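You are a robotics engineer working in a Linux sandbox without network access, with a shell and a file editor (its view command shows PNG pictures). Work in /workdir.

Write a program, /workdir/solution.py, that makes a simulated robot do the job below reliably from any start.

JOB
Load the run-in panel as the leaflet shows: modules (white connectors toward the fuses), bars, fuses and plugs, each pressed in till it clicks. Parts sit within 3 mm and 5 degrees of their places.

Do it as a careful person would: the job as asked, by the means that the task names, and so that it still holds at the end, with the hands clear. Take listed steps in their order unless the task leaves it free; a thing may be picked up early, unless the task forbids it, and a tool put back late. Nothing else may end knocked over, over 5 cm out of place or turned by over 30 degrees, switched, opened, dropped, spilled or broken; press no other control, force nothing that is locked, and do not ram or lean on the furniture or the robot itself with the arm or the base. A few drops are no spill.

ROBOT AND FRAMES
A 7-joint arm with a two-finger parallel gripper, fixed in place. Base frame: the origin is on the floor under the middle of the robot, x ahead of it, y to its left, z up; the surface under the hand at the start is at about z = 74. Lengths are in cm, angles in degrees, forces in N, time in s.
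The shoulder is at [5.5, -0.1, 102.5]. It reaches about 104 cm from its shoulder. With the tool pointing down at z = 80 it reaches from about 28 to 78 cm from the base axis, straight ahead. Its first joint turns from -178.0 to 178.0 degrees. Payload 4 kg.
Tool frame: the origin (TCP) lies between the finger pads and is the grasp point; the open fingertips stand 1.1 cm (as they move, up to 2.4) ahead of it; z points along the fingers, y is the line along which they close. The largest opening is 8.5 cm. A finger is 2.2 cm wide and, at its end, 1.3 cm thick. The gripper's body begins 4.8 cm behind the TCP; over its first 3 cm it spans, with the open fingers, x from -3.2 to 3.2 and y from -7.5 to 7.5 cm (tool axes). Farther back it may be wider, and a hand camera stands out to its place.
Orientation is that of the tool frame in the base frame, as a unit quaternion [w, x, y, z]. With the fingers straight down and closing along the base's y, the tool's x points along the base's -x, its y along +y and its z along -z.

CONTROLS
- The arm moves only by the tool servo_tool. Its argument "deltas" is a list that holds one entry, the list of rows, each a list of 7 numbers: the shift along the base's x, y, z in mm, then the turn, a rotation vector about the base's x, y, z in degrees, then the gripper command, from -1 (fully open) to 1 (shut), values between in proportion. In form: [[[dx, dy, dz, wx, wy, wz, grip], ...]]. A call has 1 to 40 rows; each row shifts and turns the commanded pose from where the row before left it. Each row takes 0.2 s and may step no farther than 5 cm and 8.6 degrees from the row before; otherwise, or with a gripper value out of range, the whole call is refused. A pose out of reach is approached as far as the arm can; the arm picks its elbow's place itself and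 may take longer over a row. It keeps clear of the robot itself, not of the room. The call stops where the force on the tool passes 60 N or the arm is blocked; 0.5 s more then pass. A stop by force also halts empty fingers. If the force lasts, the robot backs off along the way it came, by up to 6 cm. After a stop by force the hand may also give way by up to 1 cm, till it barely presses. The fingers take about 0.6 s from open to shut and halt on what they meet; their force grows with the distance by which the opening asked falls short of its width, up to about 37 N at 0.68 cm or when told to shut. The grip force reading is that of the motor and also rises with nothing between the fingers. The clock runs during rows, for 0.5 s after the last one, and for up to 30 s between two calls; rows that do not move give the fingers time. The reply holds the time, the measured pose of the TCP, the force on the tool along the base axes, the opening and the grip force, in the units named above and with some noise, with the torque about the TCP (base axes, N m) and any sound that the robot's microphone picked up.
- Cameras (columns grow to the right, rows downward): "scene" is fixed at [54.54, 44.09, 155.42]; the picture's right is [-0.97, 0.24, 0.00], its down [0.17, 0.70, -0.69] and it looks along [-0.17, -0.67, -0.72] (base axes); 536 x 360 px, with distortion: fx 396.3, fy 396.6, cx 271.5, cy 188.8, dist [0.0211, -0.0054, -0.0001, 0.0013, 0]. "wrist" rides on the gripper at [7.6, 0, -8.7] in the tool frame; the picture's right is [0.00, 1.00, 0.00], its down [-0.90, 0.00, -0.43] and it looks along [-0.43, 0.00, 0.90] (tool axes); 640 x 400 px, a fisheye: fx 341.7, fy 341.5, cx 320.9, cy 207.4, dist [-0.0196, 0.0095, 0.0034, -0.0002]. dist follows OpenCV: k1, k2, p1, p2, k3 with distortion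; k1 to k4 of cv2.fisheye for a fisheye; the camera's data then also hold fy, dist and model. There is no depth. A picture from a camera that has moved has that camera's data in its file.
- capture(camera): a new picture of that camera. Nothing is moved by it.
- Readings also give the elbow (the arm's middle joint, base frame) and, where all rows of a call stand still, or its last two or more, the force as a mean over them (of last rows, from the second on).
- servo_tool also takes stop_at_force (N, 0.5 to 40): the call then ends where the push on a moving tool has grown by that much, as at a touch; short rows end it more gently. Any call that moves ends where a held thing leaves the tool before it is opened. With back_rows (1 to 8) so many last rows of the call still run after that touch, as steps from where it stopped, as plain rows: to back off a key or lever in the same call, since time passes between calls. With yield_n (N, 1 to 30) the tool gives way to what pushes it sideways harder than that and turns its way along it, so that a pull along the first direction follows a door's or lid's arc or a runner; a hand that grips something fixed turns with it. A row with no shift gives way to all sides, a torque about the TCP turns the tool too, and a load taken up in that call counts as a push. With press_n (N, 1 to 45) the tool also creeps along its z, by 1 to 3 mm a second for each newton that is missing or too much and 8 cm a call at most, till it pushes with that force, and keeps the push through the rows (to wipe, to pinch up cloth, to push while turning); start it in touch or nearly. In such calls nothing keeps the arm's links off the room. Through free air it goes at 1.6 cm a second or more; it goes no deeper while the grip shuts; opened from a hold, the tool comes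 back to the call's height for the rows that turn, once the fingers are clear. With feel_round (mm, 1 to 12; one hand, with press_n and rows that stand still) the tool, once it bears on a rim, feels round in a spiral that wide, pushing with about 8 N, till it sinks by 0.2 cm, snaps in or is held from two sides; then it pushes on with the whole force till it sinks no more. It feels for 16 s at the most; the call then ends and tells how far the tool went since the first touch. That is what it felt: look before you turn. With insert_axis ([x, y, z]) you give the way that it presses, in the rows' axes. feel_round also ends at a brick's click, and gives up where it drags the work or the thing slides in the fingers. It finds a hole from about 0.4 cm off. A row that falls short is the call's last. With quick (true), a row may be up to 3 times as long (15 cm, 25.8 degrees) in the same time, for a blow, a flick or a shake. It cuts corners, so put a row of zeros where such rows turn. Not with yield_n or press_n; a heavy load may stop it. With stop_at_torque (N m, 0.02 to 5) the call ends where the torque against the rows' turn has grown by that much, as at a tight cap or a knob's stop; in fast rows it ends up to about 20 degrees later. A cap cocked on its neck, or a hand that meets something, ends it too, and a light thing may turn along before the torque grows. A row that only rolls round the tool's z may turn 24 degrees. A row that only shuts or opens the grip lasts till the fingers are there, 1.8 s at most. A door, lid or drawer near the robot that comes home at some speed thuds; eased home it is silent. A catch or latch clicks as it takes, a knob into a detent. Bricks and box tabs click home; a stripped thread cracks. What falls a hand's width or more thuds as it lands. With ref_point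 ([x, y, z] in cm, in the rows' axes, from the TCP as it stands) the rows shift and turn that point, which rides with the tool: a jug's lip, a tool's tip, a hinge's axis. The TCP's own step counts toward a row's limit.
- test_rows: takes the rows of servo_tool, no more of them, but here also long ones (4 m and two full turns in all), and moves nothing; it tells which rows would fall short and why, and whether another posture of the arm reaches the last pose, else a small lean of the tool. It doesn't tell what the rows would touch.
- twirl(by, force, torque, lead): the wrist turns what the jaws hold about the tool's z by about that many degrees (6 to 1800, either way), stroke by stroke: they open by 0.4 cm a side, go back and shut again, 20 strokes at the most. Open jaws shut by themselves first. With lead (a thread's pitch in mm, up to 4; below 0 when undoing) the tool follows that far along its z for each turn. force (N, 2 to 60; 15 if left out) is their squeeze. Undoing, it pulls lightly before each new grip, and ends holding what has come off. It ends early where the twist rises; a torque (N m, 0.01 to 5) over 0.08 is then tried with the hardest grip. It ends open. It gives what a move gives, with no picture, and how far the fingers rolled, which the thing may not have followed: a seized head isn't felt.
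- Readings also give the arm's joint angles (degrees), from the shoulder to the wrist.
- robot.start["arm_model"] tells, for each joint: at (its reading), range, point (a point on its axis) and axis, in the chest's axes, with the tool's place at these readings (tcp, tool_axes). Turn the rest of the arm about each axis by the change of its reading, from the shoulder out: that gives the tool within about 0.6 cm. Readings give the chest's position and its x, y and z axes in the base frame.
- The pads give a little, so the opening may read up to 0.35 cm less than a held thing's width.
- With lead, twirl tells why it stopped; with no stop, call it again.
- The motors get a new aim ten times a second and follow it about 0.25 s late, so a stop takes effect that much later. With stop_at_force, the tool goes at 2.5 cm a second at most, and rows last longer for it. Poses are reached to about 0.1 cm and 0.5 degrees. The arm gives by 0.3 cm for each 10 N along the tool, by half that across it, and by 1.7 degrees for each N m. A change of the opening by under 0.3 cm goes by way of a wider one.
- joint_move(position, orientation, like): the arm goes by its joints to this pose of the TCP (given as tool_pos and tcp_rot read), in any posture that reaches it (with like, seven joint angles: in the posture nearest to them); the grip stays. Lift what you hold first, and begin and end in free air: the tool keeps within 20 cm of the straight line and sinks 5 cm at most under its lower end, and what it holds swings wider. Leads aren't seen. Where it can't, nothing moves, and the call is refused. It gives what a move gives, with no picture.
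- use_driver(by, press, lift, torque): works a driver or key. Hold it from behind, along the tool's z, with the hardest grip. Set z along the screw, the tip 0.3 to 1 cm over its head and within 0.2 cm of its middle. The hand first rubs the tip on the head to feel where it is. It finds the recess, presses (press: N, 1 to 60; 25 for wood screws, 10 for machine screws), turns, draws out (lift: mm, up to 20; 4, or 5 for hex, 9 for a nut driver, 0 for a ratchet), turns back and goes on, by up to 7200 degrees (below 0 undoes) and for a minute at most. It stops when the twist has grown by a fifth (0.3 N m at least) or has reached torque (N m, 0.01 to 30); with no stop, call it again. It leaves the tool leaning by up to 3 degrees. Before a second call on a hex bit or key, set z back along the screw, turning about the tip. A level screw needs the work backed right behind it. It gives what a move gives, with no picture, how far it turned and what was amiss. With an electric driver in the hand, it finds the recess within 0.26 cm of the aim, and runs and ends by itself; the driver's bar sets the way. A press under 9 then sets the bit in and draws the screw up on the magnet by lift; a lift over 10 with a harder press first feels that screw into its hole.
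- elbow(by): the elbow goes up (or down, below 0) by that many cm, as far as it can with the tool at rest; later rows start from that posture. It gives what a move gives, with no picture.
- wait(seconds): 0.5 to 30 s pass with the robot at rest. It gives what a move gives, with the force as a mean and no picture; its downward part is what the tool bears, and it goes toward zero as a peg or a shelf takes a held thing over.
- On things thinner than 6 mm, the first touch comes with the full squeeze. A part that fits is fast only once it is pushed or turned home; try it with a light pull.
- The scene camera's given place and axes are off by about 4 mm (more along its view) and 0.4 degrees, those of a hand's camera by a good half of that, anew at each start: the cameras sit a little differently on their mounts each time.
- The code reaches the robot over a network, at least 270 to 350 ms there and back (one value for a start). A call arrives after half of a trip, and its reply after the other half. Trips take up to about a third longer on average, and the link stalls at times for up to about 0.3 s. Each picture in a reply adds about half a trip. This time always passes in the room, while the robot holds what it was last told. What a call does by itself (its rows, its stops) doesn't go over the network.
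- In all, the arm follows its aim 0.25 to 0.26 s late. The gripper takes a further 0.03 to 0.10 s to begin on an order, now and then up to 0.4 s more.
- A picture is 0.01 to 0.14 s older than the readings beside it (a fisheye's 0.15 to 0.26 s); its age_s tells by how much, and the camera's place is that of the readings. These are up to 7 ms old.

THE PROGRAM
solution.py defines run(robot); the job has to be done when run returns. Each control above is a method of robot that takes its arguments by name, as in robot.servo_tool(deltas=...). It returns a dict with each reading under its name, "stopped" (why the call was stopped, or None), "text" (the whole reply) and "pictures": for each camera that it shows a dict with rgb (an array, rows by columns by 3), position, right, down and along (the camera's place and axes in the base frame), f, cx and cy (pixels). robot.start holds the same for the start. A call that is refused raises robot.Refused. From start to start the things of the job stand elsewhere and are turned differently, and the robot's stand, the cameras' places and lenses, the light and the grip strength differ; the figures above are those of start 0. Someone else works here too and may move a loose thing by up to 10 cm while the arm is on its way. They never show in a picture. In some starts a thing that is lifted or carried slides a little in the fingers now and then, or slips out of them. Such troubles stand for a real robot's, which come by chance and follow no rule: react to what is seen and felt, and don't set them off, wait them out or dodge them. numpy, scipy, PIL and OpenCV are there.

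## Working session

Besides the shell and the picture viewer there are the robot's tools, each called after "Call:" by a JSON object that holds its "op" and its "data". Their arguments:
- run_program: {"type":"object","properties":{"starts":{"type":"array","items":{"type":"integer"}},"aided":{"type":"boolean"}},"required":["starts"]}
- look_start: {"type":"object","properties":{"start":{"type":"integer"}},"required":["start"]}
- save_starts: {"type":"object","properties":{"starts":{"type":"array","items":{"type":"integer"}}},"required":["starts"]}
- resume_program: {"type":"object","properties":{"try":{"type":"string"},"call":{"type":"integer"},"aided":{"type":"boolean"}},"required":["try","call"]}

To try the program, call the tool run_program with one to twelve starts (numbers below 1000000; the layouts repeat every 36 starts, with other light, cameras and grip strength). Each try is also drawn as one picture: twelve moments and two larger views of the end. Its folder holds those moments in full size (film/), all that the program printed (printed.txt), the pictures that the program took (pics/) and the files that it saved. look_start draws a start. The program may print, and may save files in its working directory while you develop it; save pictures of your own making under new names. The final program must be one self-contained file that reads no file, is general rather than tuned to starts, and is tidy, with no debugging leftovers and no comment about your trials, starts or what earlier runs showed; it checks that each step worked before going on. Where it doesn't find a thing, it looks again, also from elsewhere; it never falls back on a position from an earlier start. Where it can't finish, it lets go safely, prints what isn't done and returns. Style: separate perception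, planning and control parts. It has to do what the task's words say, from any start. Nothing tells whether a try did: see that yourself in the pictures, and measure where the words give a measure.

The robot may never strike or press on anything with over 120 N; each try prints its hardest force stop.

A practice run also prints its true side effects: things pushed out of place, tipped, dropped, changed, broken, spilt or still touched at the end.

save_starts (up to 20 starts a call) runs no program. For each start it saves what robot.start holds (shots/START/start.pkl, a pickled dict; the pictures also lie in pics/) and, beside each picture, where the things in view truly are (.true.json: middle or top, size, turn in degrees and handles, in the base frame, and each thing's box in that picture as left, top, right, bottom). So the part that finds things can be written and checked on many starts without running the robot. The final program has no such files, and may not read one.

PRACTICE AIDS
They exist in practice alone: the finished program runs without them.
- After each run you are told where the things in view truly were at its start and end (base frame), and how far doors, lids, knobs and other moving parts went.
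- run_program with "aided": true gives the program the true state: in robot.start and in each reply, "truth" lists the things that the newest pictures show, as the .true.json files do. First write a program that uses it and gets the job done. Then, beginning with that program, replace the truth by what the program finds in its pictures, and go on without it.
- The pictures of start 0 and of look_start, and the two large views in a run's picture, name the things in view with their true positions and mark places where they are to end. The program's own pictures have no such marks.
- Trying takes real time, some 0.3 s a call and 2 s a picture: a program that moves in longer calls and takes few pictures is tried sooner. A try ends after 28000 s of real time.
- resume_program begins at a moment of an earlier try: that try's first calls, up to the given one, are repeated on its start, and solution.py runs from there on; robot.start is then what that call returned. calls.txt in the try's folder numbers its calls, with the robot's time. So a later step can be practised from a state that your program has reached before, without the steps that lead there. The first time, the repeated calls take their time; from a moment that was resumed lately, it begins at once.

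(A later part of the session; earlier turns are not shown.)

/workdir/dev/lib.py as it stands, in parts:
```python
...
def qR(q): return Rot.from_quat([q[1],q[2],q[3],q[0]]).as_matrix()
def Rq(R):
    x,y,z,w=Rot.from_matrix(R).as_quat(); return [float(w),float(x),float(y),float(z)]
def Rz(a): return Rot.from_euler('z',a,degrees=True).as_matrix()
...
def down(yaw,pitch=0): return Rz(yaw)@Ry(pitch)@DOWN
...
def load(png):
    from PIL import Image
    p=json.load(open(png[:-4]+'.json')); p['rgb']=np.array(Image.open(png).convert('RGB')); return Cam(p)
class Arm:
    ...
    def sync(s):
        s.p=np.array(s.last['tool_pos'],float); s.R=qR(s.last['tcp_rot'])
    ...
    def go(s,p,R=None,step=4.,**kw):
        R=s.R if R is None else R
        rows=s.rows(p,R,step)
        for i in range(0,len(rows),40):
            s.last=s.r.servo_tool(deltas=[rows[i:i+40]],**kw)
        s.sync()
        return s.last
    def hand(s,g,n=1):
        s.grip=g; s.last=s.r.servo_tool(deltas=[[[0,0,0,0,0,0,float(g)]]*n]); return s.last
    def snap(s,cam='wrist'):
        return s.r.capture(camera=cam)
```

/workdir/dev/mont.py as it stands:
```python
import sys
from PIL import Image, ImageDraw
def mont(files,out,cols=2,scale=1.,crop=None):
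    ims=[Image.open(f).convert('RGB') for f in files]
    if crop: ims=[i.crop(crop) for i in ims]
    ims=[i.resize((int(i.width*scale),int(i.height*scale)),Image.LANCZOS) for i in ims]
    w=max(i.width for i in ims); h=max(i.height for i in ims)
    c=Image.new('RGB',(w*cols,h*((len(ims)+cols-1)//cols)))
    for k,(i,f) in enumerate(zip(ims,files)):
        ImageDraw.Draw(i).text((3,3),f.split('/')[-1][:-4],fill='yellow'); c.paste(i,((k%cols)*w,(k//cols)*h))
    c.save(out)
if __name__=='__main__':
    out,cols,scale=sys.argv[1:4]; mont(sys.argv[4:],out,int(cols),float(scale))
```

View /workdir/v/a.png

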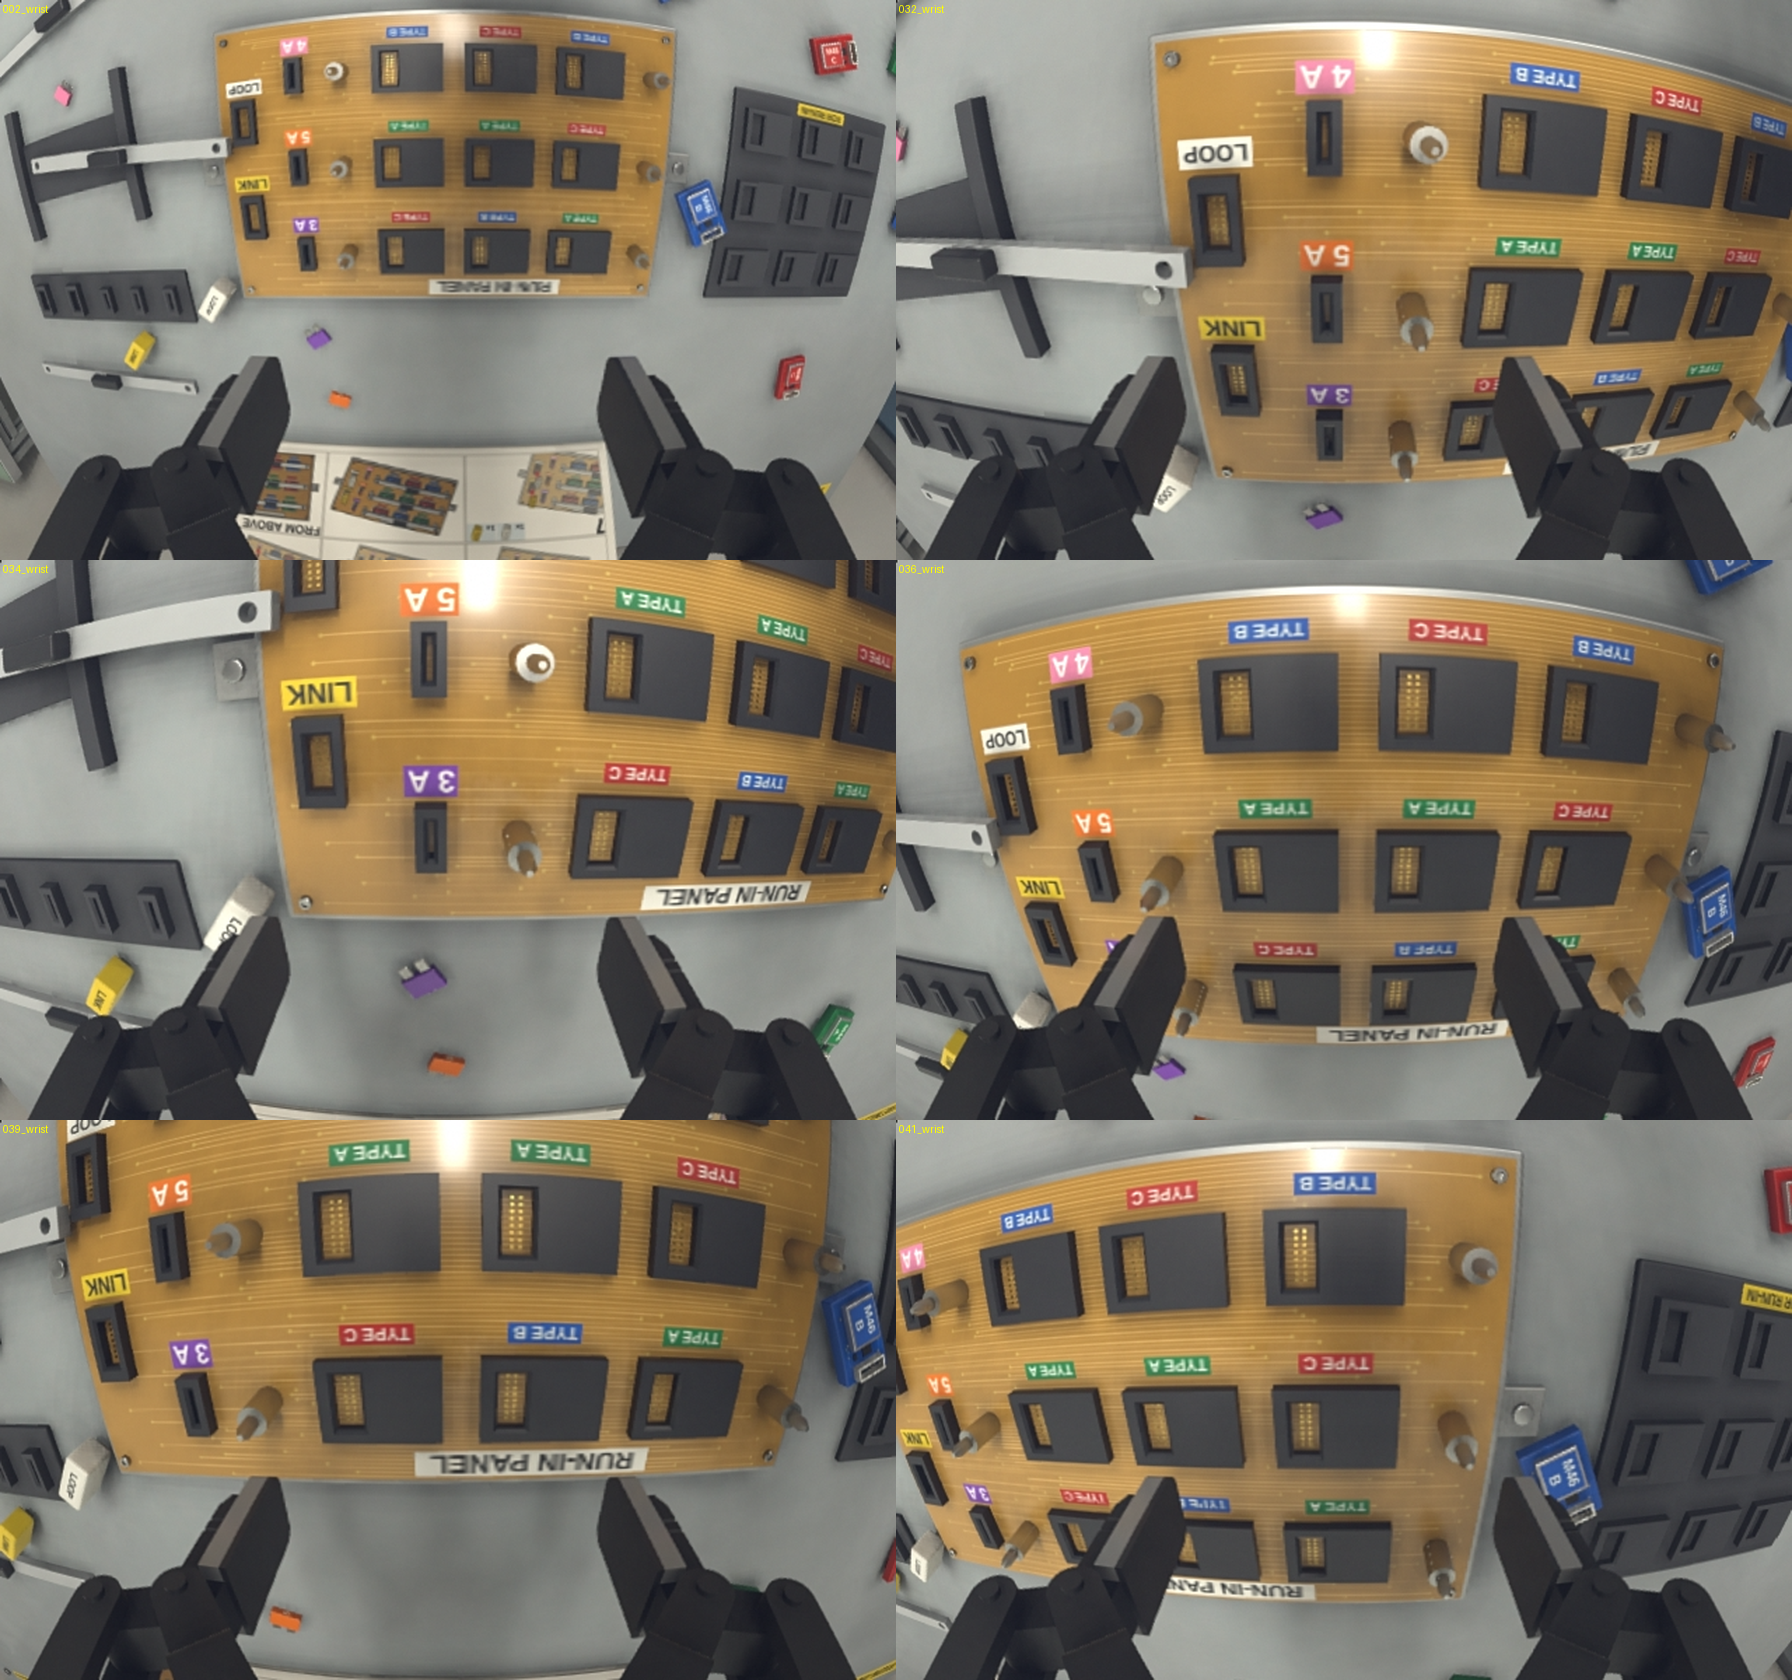

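View /workdir/v/all1.png

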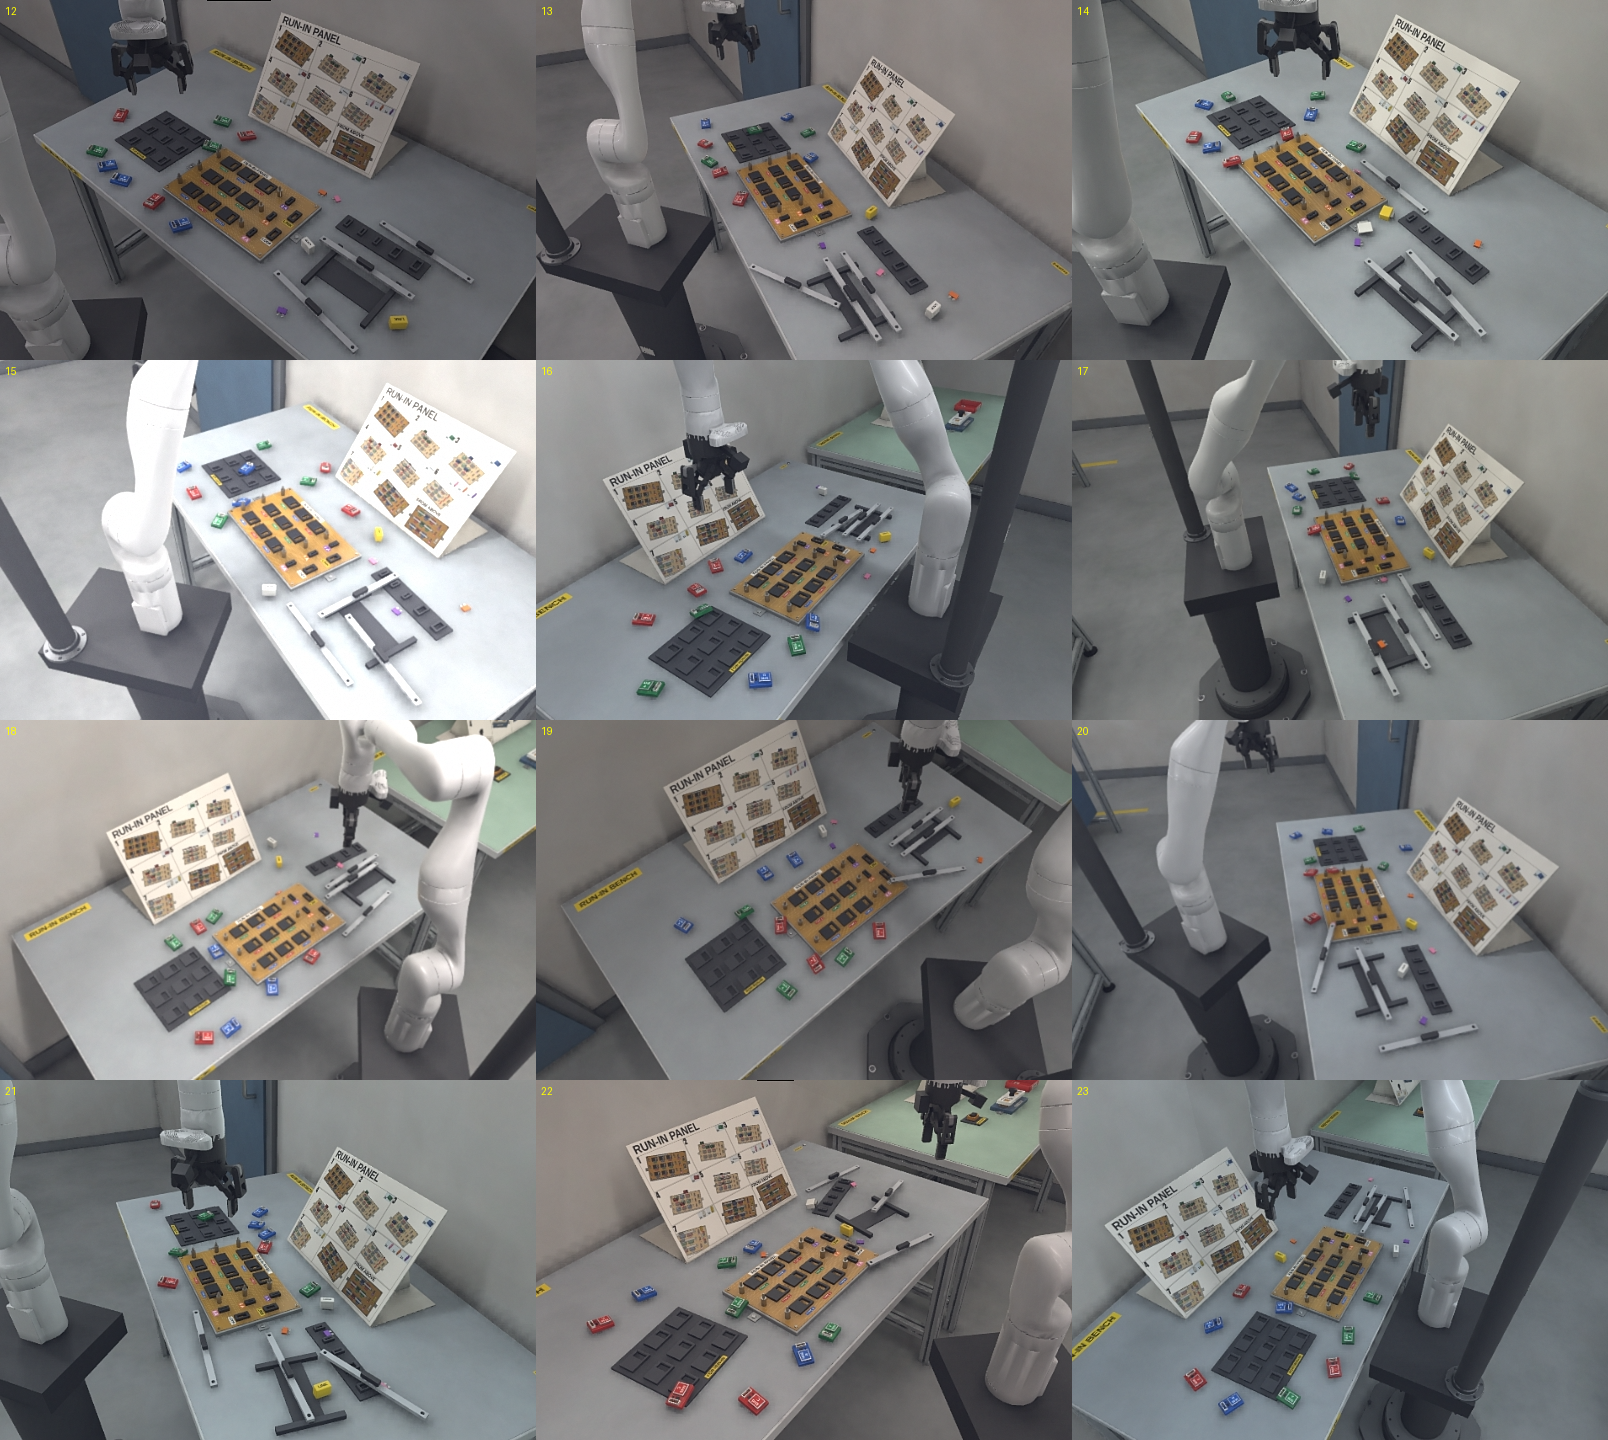

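View /workdir/v/all2.png

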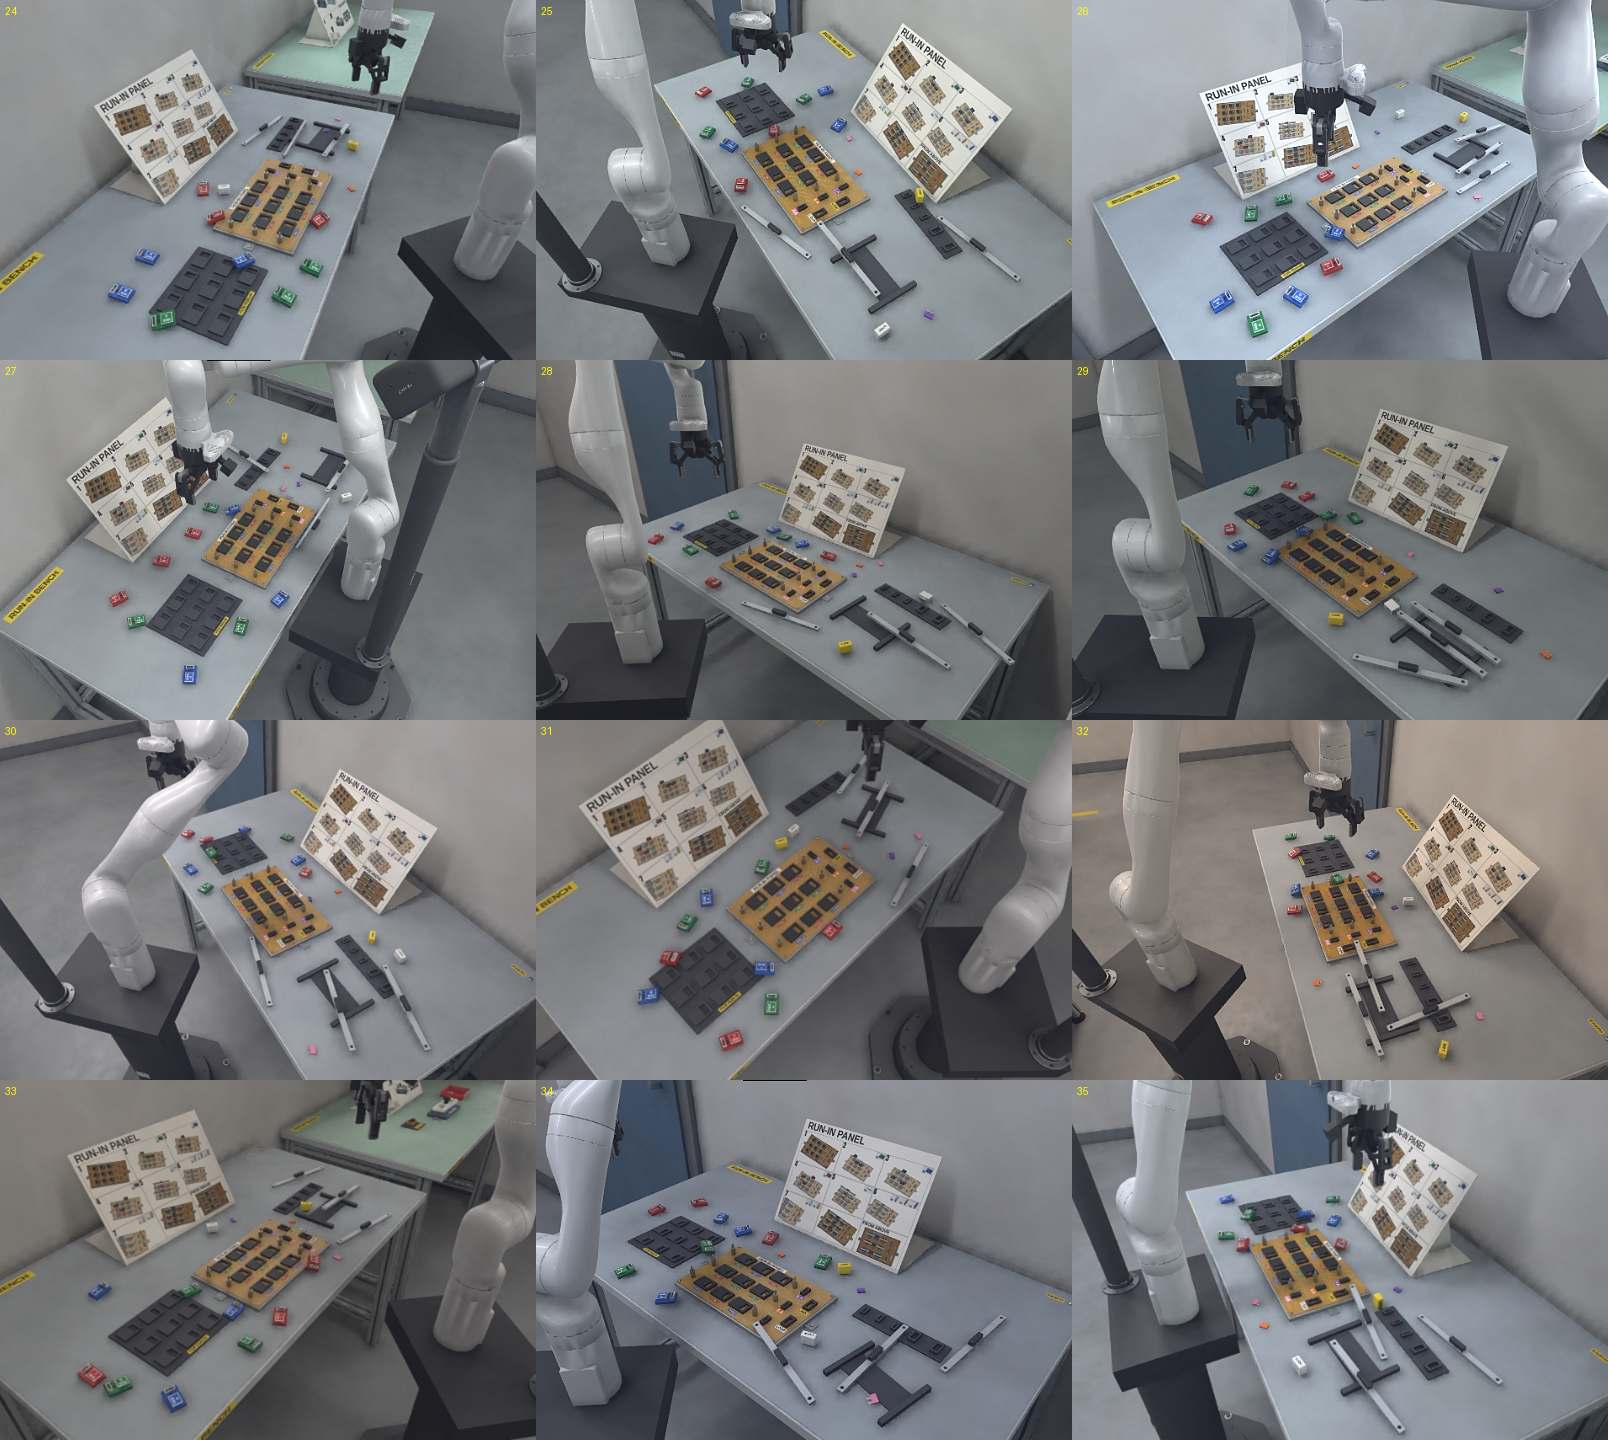

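```bash
cd /workdir; python3 - <<'EOF'
import json,pickle,numpy as np
R={}
for s in range(36):
    t=json.load(open(f'shots/{s}/pics/000_scene.true.json'))['things']
    for x in t:
        R.setdefault(x['name'],[]).append((np.hypot(x['centre'][0]-6,x['centre'][1]),np.degrees(np.arctan2(x['centre'][1],x['centre'][0]-6)),x['foot_top_z'][0]))
    print(s,[(x['name'][:4],x['tilt'],x['centre'][2]) for x in t if x['name'][0] in 'fsh' and not (x['name']=='fuse' and x['tilt']==90 and x['centre'][2]<74.4) and not (x['name']!='fuse' and x['tilt']==0)])
for k,v in R.items():
    v=np.array(v); print(k,np.percentile(v,[0,5,50,95,100],axis=0).T.round(1).tolist())
for s in range(0,36,5):
    d=pickle.load(open(f'shots/{s}/start.pkl','rb')); p=d['pictures']['wrist']; print({a:b for a,b in p.items() if a!='rgb'}, d['joint angles'])
EOF
```

```text
0 [('hold', 4, 76.2)]
1 []
2 []
3 []
4 [('hold', 90, 74.7), ('fuse', 107, 74.5)]
5 []
6 [('hold', 4, 76.1)]
7 [('fuse', 110, 74.8)]
8 [('hold', 5, 75.9), ('fuse', 90, 74.7)]
9 [('fuse', 124, 74.7)]
10 [('hold', 4, 75.9), ('fuse', 90, 74.7)]
11 []
12 []
13 [('hold', 2, 75.2)]
14 [('hold', 5, 75.9), ('fuse', 128, 74.8), ('supp', 90, 74.8)]
15 []
16 [('hold', 5, 76.0)]
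17 [('fuse', 90, 74.7), ('fuse', 96, 74.6)]
18 [('fuse', 35, 74.8), ('fuse', 84, 74.6)]
19 [('hold', 4, 75.8)]
20 [('hold', 10, 75.9)]
21 [('fuse', 90, 74.9)]
22 [('hold', 12, 75.7), ('hold', 5, 76.0), ('fuse', 65, 74.5)]
23 []
24 [('hold', 90, 74.7), ('fuse', 90, 74.7)]
25 [('hold', 4, 76.1), ('supp', 6, 76.2)]
26 [('hold', 4, 75.9)]
27 [('hold', 90, 74.7), ('hold', 2, 75.4)]
28 [('hold', 5, 76.0)]
29 [('hold', 4, 75.7)]
30 [('hold', 3, 76.1), ('hold', 5, 76.0), ('fuse', 131, 74.8)]
31 [('hold', 2, 75.5)]
32 [('hold', 1, 76.3)]
33 [('hold', 6, 76.2)]
34 [('hold', 12, 75.9), ('hold', 1, 75.5), ('fuse', 75, 74.4)]
35 [('hold', 6, 76.2), ('hold', 4, 75.8), ('supp', 90, 75.6)]
plug-in module [[17.4, 30.0, 57.0, 77.4, 85.0], [-58.8, -38.4, -8.5, 54.4, 72.4], [73.6, 73.6, 73.6, 74.0, 74.9]]
hold-down bar [[25.2, 33.6, 54.1, 77.4, 85.8], [-103.8, -94.6, -78.2, -32.7, -19.7], [74.0, 74.0, 74.0, 75.2, 75.4]]
fuse [[16.1, 29.0, 60.0, 75.8, 82.4], [-102.5, -93.5, -61.0, -17.7, 21.8], [73.8, 74.0, 74.0, 74.0, 74.6]]
supply link [[22.4, 32.4, 59.9, 74.1, 75.1], [-94.3, -90.5, -67.0, -12.2, 0.1], [74.0, 74.0, 74.0, 74.0, 74.5]]
{'position': array([  3.77, -35.88, 118.58]), 'right': array([1.e-03, 1.e+00, 2.e-04]), 'down': array([ 9.022e-01, -9.000e-04,  4.314e-01]), 'along': array([ 4.314e-01, -2.000e-04, -9.022e-01]), 'f': 341.7, 'cx': 320.9, 'cy': 207.4, 'fy': 341.5, 'dist': array([-0.0196,  0.0095,  0.0034, -0.0002]), 'model': 'fisheye', 'age_s': 0.194} [-81.2, 6.8, 0.5, 89.4, -0.1, 83.7, -98.2]
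{'position': array([ 16.99,  38.91, 115.29]), 'right': array([-0.0015,  1.    ,  0.0011]), 'down': array([9.024e-01, 9.000e-04, 4.309e-01]), 'along': array([ 0.4309,  0.0016, -0.9024]), 'f': 341.7, 'cx': 320.9, 'cy': 207.4, 'fy': 341.5, 'dist': array([-0.0196,  0.0095,  0.0034, -0.0002]), 'model': 'fisheye', 'age_s': 0.183} [62.5, 16.8, -2.5, 82.9, 0.7, 80.3, 114.9]
{'position': array([ -3.73, -45.78, 112.66]), 'right': array([5.e-04, 1.e+00, 3.e-04]), 'down': array([ 9.021e-01, -6.000e-04,  4.316e-01]), 'along': array([ 4.316e-01,  2.000e-04, -9.021e-01]), 'f': 341.7, 'cx': 320.9, 'cy': 207.4, 'fy': 341.5, 'dist': array([-0.0196,  0.0095,  0.0034, -0.0002]), 'model': 'fisheye', 'age_s': 0.258} [-92.6, 21.1, 0.4, 81.4, -0.2, 77.5, -87.0]
{'position': array([ 37.35,   9.66, 113.79]), 'right': array([1.8e-03, 1.0e+00, 8.0e-04]), 'down': array([ 0.902 , -0.002 ,  0.4319]), 'along': array([ 4.319e-01, -1.000e-04, -9.020e-01]), 'f': 341.7, 'cx': 320.9, 'cy': 207.4, 'fy': 341.5, 'dist': array([-0.0196,  0.0095,  0.0034, -0.0002]), 'model': 'fisheye', 'age_s': 0.192} [-29.9, 24.7, -64.7, 89.1, 22.6, 80.6, 143.5]
{'position': array([ 37.43,   9.27, 119.03]), 'right': array([5.e-04, 1.e+00, 7.e-04]), 'down': array([ 9.028e-01, -8.000e-04,  4.300e-01]), 'along': array([ 4.300e-01,  4.000e-04, -9.028e-01]), 'f': 341.7, 'cx': 320.9, 'cy': 207.4, 'fy': 341.5, 'dist': array([-0.0196,  0.0095,  0.0034, -0.0002]), 'model': 'fisheye', 'age_s': 0.238} [-31.3, 24.2, -68.5, 80.8, 22.4, 89.8, 144.5]
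{'position': array([ 38.54, -13.92, 110.83]), 'right': array([ 1.2e-03,  1.0e+00, -2.0e-04]), 'down': array([ 0.9033, -0.001 ,  0.429 ]), 'along': array([ 4.290e-01, -7.000e-04, -9.033e-01]), 'f': 341.7, 'cx': 320.9, 'cy': 207.4, 'fy': 341.5, 'dist': array([-0.0196,  0.0095,  0.0034, -0.0002]), 'model': 'fisheye', 'age_s': 0.234} [17.1, 21.9, 52.1, 91.8, -17.7, 75.1, -142.5]
{'position': array([ 38.38,  -0.53, 116.6 ]), 'right': array([ 1.4e-03,  1.0e+00, -7.0e-04]), 'down': array([ 9.021e-01, -9.000e-04,  4.315e-01]), 'along': array([ 0.4315, -0.0012, -0.9021]), 'f': 341.7, 'cx': 320.9, 'cy': 207.4, 'fy': 341.5, 'dist': array([-0.0196,  0.0095,  0.0034, -0.0002]), 'model': 'fisheye', 'age_s': 0.197} [127.3, -44.9, 77.1, 88.1, 44.4, 100.4, 134.9]
{'position': array([ 41.95, -10.74, 113.87]), 'right': array([-2.3e-03,  1.0e+00, -7.0e-04]), 'down': array([0.902 , 0.0024, 0.4316]), 'along': array([ 4.316e-01,  3.000e-04, -9.020e-01]), 'f': 341.7, 'cx': 320.9, 'cy': 207.4, 'fy': 341.5, 'dist': array([-0.0196,  0.0095,  0.0034, -0.0002]), 'model': 'fisheye', 'age_s': 0.242} [12.5, 21.6, 39.4, 82.7, -13.7, 80.5, -152.8]
```

```bash
cd /workdir
cat >> dev/lib.py <<'EOF'
LIM=np.array([[-175,175],[-126,126],[-175,175],[2,145],[-175,175],[-117,117],[-175,175.]])
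SH=np.array([6.,0,102.5]); L1,L2,L3=42.1,31.4,31.
def ik(p,R,psi=np.radians(np.arange(-80,81,10.))):
    w=np.asarray(p)-R[:,2]*L3-SH; d=np.linalg.norm(w)
    c=(d*d-L1*L1-L2*L2)/(2*L1*L2)
    if abs(c)>1: return None
    q4=np.arccos(c); a=w/d; up=np.array([0,0,1.])-a*a[2]; up/=np.linalg.norm(up); sd=np.cross(a,up)
    al=np.arctan2(L2*np.sin(q4),L1+L2*c)
    e=np.cos(psi)[:,None]*up+np.sin(psi)[:,None]*sd
    u=np.cos(al)*a+np.sin(al)*e; f=(w-L1*u)/L2
    y=np.cross(e,a)
    q1=np.arctan2(u[:,1],u[:,0]); q2=np.arccos(u[:,2])
    y0=np.stack([-np.sin(q1),np.cos(q1),0*q1],1)
    q3=-np.arctan2((np.cross(y0,y)*u).sum(1),(y0*y).sum(1))
    F=np.stack([np.cross(y,f),y,f],2)
    M=F.transpose(0,2,1)@(R@Rz(180))
    q6=np.arccos(np.clip(M[:,2,2],-1,1)); q5=-np.arctan2(M[:,1,2],M[:,0,2]); q7=-np.arctan2(M[:,2,1],-M[:,2,0])
    Q=np.degrees(np.stack([q1,q2,q3,q4+0*q1,q5,q6,q7],1))
    m=np.minimum(Q-LIM[:,0],LIM[:,1]-Q).min(1)
    k=np.argmax(np.minimum(m,25)-np.abs(np.degrees(psi))*.1)
    return Q[k],m[k]
def jump(a,p,R):
    s=ik(p,R)
    kw={} if s is None else dict(like=[float(x) for x in s[0]])
    try:
        a.last=a.r.joint_move(position=[float(x) for x in p],orientation=Rq(R),**kw); a.sync()
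    except a.r.Refused as e:
        print('refused',e,s); return False
    return True
EOF
python3 - <<'EOF'
import sys; sys.path.insert(0,'dev')
from lib import *
for s in (0,5,15,25):
    d=pickle.load(open(f'shots/{s}/start.pkl','rb')); print(d['joint angles'],ik(d['tool_pos'],qR(d['tcp_rot']))[0].round(1))
EOF
cat > solution.py <<'EOF'
import sys,os; sys.path.insert(0,'/workdir/dev')
from lib import *
import time
def run(robot):
    a=Arm(robot); log=open('log.txt','w')
    def J(p,R):
        t=time.time(); t0=a.last['t']; ok=jump(a,p,R)
        print('J',np.round(p,2),a.p,np.round(Rot.from_matrix(a.R@R.T).as_rotvec(degrees=True),2),a.last['joint angles'],(ik(p,R) or [np.zeros(1)])[0].round(),round(a.last['t']-t0,1),round(time.time()-t,1),file=log,flush=True)
        return ok
    for yaw in (-14,76,166,256):
        J([45,18,112],down(yaw)); a.snap('scene')
    J([45,18,112],down(-14+90))
    for g in (-1,-.5,0,.25,.5,.75,1):
        a.hand(g); r=a.snap(); print(g,a.last['finger_gap'],a.last['finger_force'],a.last['t'],file=log)
    a.snap('scene')
    a.hand(-1)
    def orbit(P,yaws,D,el):
        for yaw in yaws:
            R=down(yaw,min(0,25.5+10-(90-el)))
            d=Rz(yaw)@np.array([np.cos(np.radians(el)),0,-np.sin(np.radians(el))])
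            p=np.array(P)-d*D-R@np.array([7.6,0,-8.7])
            a.go([a.p[0],a.p[1],95])
            if J([p[0],p[1],95],R):
                a.go(p,R); a.snap()
    orbit([47.5,-4.7,74.8],(65,155,245,335),13,85)
    orbit([47.5,-4.7,74.8],(65,155,245,335),13,33)
    orbit([2.5,-54.1,74.3],(0,90,180),13,85)
    orbit([2.5,-54.1,74.3],(0,90,180),13,35)
    orbit([26,-62,75.5],(45,135,225),15,85)
    orbit([23,-68.9,75.5],(180,225),15,35)
    orbit([-2.5,-49,75],(-28,152),16,85)
    orbit([-2.5,-49,75],(-28,152,62),16,35)
    orbit([54,-15,74],(45,135,225),22,75)
    orbit([12,-62,74],(45,135,225),24,75)
    orbit([32.8,-36.8,75],(45,135,225),22,75)
    a.go([a.p[0],a.p[1],100])
EOF
```

```text
[-81.2, 6.8, 0.5, 89.4, -0.1, 83.7, -98.2] [-81.5   6.9   0.   89.4  -0.   83.7 -98.5]
[62.5, 16.8, -2.5, 82.9, 0.7, 80.3, 114.9] [ 64.6  16.8  -0.   82.9   0.   80.3 115.4]
[-29.9, 24.7, -64.7, 89.1, 22.6, 80.6, 143.5] [-25.2  19.  -53.8  90.4  15.5  78.5 149.8]
[17.1, 21.9, 52.1, 91.8, -17.7, 75.1, -142.5] [  13.5   22.3   46.9   90.4  -16.7   74.6 -144.2]
```

Call:
{"op": "run_program", "data": {"starts": [0], "aided": true}}

```text
start 0: the program ran to its end; ended at 417 s after 156 calls; force stops 0; side effects: none; picture: runs/004_start0/film.png
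truly, at the start (base frame, cm): plug-in module middle [63.5, 1.7, 74.8], turned 66.0 degrees; plug-in module middle [53.4, 4.5, 74.8], turned 122.0 degrees; plug-in module middle [61.7, -39.7, 74.8], turned -64.0 degrees; plug-in module middle [68.7, -3.4, 74.8], turned -151.0 degrees; plug-in module middle [33.6, -14.1, 74.8], turned 80.0 degrees; plug-in module middle [49.5, -24.6, 74.8], turned -17.0 degrees; plug-in module middle [47.5, -4.7, 74.8], turned 65.0 degrees; plug-in module middle [21.5, -25.6, 74.8], turned 9.0 degrees; plug-in module middle [73.4, -25.2, 74.8], turned -37.0 degrees; hold-down bar middle [11.6, -54.2, 76.2], turned -137.0 degrees; hold-down bar middle [-2.5, -49.0, 75.0], turned 62.0 degrees; hold-down bar middle [21.3, -77.3, 75.0], turned -136.0 degrees; fuse middle [35.2, -55.0, 74.3], turned -14.0 degrees; fuse middle [41.0, -59.3, 74.3], turned 115.0 degrees; fuse middle [2.5, -54.1, 74.3], turned -84.0 degrees; supply link middle [23.0, -68.9, 75.5], turned -178.0 degrees
truly, at the end (base frame, cm): plug-in module middle [63.5, 1.7, 74.8], turned 66.0 degrees; plug-in module middle [53.4, 4.5, 74.8], turned 122.0 degrees; plug-in module middle [61.7, -39.7, 74.8], turned -64.0 degrees; plug-in module middle [68.7, -3.4, 74.8], turned -151.0 degrees; plug-in module middle [33.6, -14.1, 74.8], turned 80.0 degrees; plug-in module middle [49.5, -24.6, 74.8], turned -17.0 degrees; plug-in module middle [47.5, -4.7, 74.8], turned 65.0 degrees; plug-in module middle [21.5, -25.6, 74.8], turned 9.0 degrees; plug-in module middle [73.4, -25.2, 74.8], turned -37.0 degrees; hold-down bar middle [11.6, -54.2, 76.2], turned -137.0 degrees; hold-down bar middle [-2.5, -49.0, 75.0], turned 62.0 degrees; hold-down bar middle [21.3, -77.3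, 75.0], turned -136.0 degrees; fuse middle [35.2, -55.0, 74.3], turned -14.0 degrees; fuse middle [41.0, -59.3, 74.3], turned 115.0 degrees; fuse middle [2.5, -54.1, 74.3], turned -84.0 degrees; supply link middle [23.0, -68.9, 75.5], turned -178.0 degrees
refused it found no way there; nothing moved None
```

```bash
cd /workdir; head -24 runs/004_start0/log.txt; ls runs/004_start0/pics/*.png | xargs -n1 basename | tr '\n' ' '; python3 - <<'EOF'
import sys,glob; sys.path.insert(0,'dev')
from mont import mont
f=sorted(glob.glob('runs/004_start0/pics/*scene.png'))[1:]
mont(f,'v/a.png',3,2,(170,0,450,280))
EOF
```

```text
J [ 45  18 112] [ 44.97  18.02 111.99] [-0.14 -0.21  0.11] [21.8, 16.0, -4.3, 74.1, 1.4, 89.9, 140.2] [ 25.  16.  -0.  74.   0.  90. 141.] 12.9 10.4
J [ 45  18 112] [ 45.    17.97 112.04] [ 0.21 -0.27  0.19] [26.5, 15.6, 2.7, 74.4, -0.8, 89.7, -127.7] [  25.   16.   -0.   74.    0.   90. -129.] 15.1 8.9
J [ 45  18 112] [ 45.02  17.98 111.98] [-0.09  0.24 -0.25] [23.3, 16.2, -2.0, 73.8, 0.6, 90.4, -39.4] [ 25.  16.  -0.  74.   0.  90. -39.] 6.1 3.7
J [ 45  18 112] [ 45.05  17.97 112.  ] [-0.02 -0.16 -0.29] [23.0, 15.9, -2.3, 74.1, 0.7, 89.9, 50.5] [25. 16. -0. 74.  0. 90. 51.] 6.0 4.1
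J [ 45  18 112] [ 45.01  18.02 111.98] [ 0.14 -0.18  0.03] [26.2, 15.7, 2.2, 74.4, -0.7, 89.8, -127.9] [  25.   16.   -0.   74.    0.   90. -129.] 10.7 5.5
-1 8.52 0.1 51.8
-0.5 6.44 0.1 53.6
0 4.25 0.0 55.4
0.25 3.26 0.0 57.2
0.5 2.13 0.0 59.0
0.75 1.06 0.0 60.8
1 0.02 28.0 62.5
J [50.23  1.16 95.  ] [50.27  1.14 94.99] [0.23 0.28 0.09] [3.0, 23.5, 2.6, 95.3, -1.4, 61.5, -114.8] [   2.   23.   -0.   95.    0.   61. -117.] 2.2 1.0
J [41.64 -1.97 95.  ] [41.64 -1.92 95.04] [ 0.06 -0.25  0.18] [-4.9, 13.0, -1.8, 110.8, 0.3, 55.9, -22.0] [ -3.  13.   0. 111.  -0.  56. -22.] 5.8 2.4
J [ 44.77 -10.56  95.  ] [ 44.79 -10.56  95.02] [-0.12  0.19 -0.07] [-16.5, 18.7, -1.6, 102.8, 0.8, 58.7, 79.5] [-15.  19.   0. 103.  -0.  58.  80.] 6.2 3.0
J [53.36 -7.43 95.  ] [53.36 -7.41 95.04] [0.02 0.11 0.04] [-30.6, 32.3, -34.6, 87.0, 19.3, 66.8, 147.5] [-32.  32. -36.  88.  20.  67. 147.] 4.4 3.3
J [47.23 -5.28 95.  ] [47.21 -5.29 94.98] [ 0.1  -0.13 -0.29] [-21.3, 19.4, 2.7, 106.5, -27.2, 56.7, -75.7] [-23.  20.  -0. 106. -26.  56. -77.] 12.3 8.8
J [48.08 -4.97 95.  ] [48.12 -4.96 95.02] [-0.25  0.03  0.14] [-11.1, 35.8, -1.0, 78.3, -4.5, 86.8, -13.6] [-11.  36.  -0.  78.  -5.  87. -13.] 4.2 3.3
J [47.77 -4.12 95.  ] [47.77 -4.15 95.04] [ 0.02 -0.15  0.17] [6.3, 27.9, -1.5, 92.3, 19.7, 72.6, 49.3] [ 8. 28. -0. 92. 19. 73. 50.] 4.2 3.6
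J [46.92 -4.43 95.  ] [46.92 -4.45 94.99] [0.3  0.19 0.13] [-1.0, 9.1, -1.3, 120.8, 17.2, 31.8, 141.5] [  1.   9.   0. 121.  18.  32. 141.] 5.7 4.3
J [  8.97 -54.1   95.  ] [  8.99 -54.12  95.02] [-0.23 -0.11  0.  ] [-84.8, 35.6, 3.9, 74.4, -2.4, 69.9, -91.2] [-87.  36.   0.  74.  -0.  70. -93.] 12.6 9.6
J [  2.5  -47.63  95.  ] [  2.53 -47.62  95.04] [-0.08  0.08 -0.08] [-93.8, 27.5, 0.7, 88.5, -0.2, 63.9, 4.4] [-94.  28.   0.  88.  -0.  64.   4.] 5.9 4.1
J [ -3.97 -54.1   95.  ] [ -3.93 -54.11  94.99] [0.   0.11 0.  ] [-100.9, 36.9, -0.8, 72.1, 0.6, 71.0, 100.1] [-100.   37.   -0.   72.    0.   71.  100.] 5.8 4.2
J [  1.92 -54.1   95.  ] [  1.91 -54.12  95.01] [-0.04  0.27  0.23] [-103.2, 38.9, 3.2, 71.4, -21.2, 76.1, -67.6] [-105.   39.   -0.   71.  -19.   76.  -69.] 9.5 7.6
000_scene.png 000_wrist.png 003_scene.png 006_scene.png 009_scene.png 012_scene.png 016_wrist.png 018_wrist.png 020_wrist.png 023_wrist.png 025_wrist.png 027_wrist.png 030_wrist.png 031_scene.png 037_wrist.png 042_wrist.png 047_wrist.png 052_wrist.png 057_wrist.png 062_wrist.png 067_wrist.png 072_wrist.png 077_wrist.png 082_wrist.png 087_wrist.png 092_wrist.png 097_wrist.png 101_wrist.png 106_wrist.png 111_wrist.png 116_wrist.png 122_wrist.png 127_wrist.png 132_wrist.png 137_wrist.png 141_wrist.png 146_wrist.png 150_wrist.png 155_wrist.png 159_wrist.png 164_wrist.png 168_wrist.png 173_wrist.png 177_wrist.png 182_wrist.png 186_wrist.png 
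```

View /workdir/v/a.png

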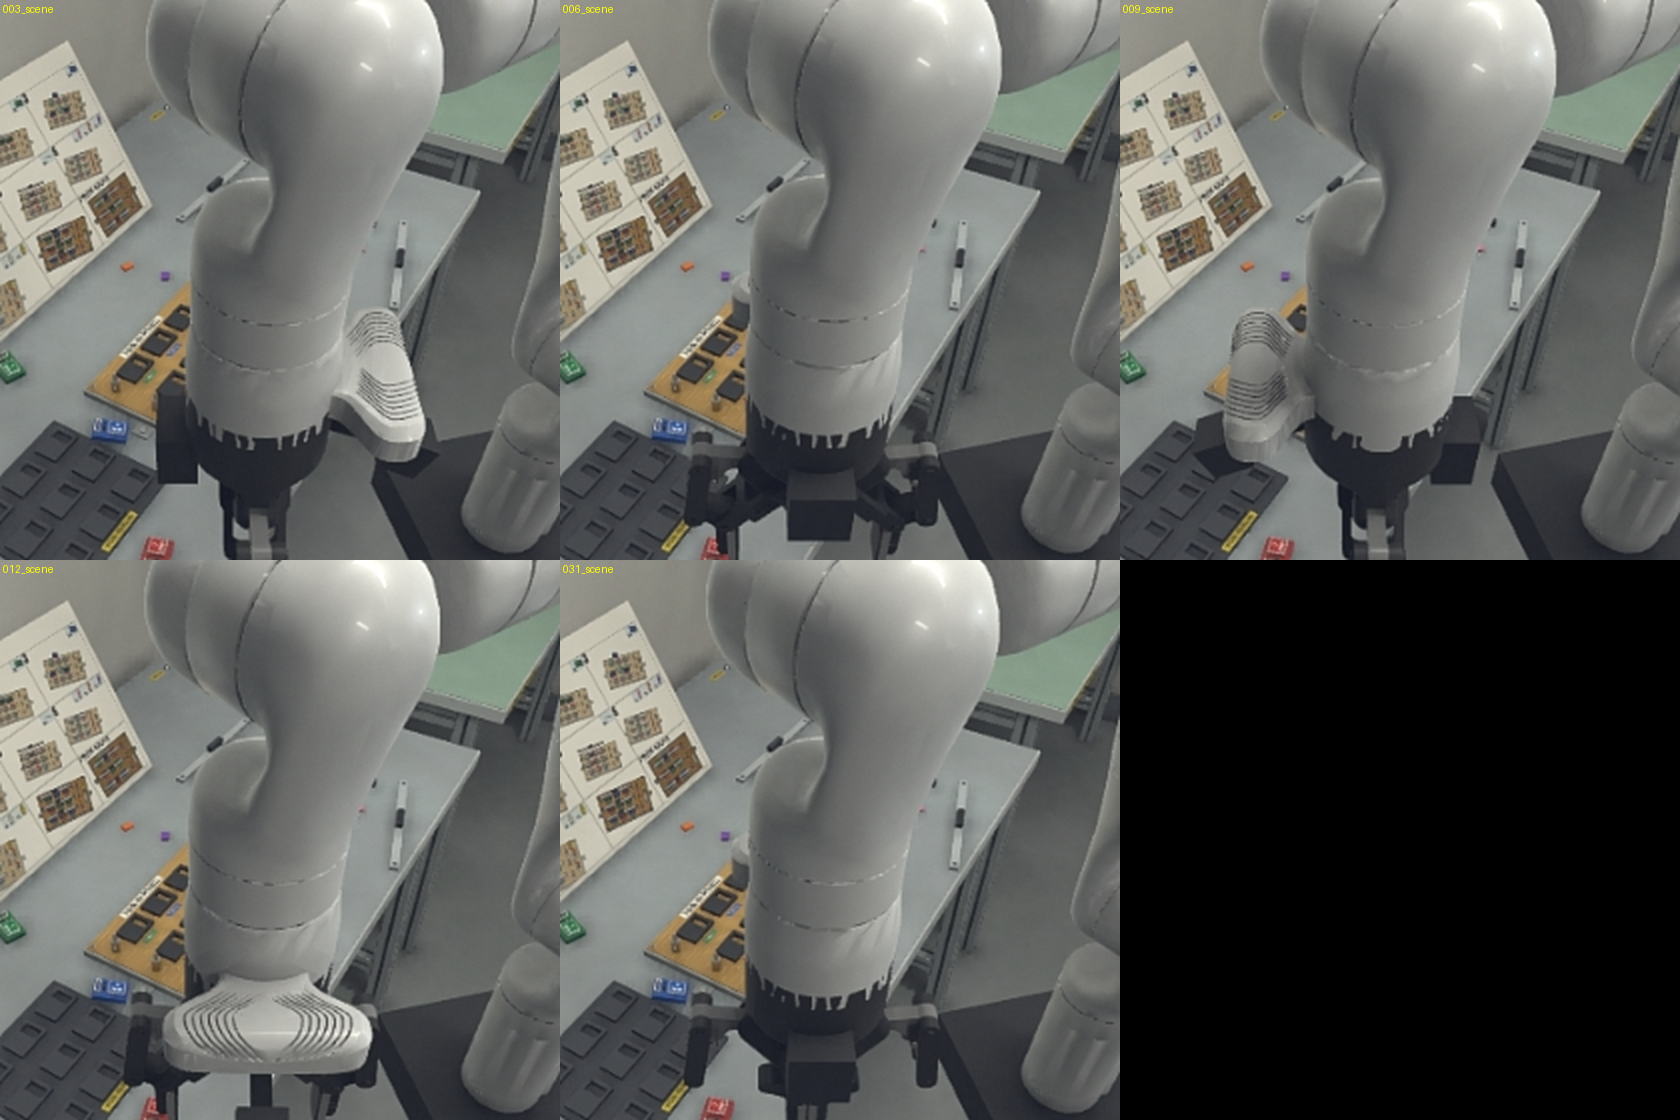

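```bash
cd /workdir; python3 - <<'EOF'
import sys,glob; sys.path.insert(0,'dev')
from mont import mont
P='runs/004_start0/pics/%03d_wrist.png'
mont([P%i for i in (37,42,47,52,57,62,67,72)],'v/a.png',4,2.2,(225,50,415,240))
mont([P%i for i in (77,82,87,92,97,101)],'v/b.png',6,3,(275,90,365,190))
from PIL import Image
a=Image.open('v/a.png');b=Image.open('v/b.png');c=Image.new('RGB',(a.width,a.height+b.height));c.paste(a,(0,0));c.paste(b,(0,a.height));c.save('v/a.png')
mont([P%i for i in (106,111,116,122,127,132,137,141,146)],'v/b.png',3,.95,(0,0,640,300))
EOF
```

```text
(no output)
```

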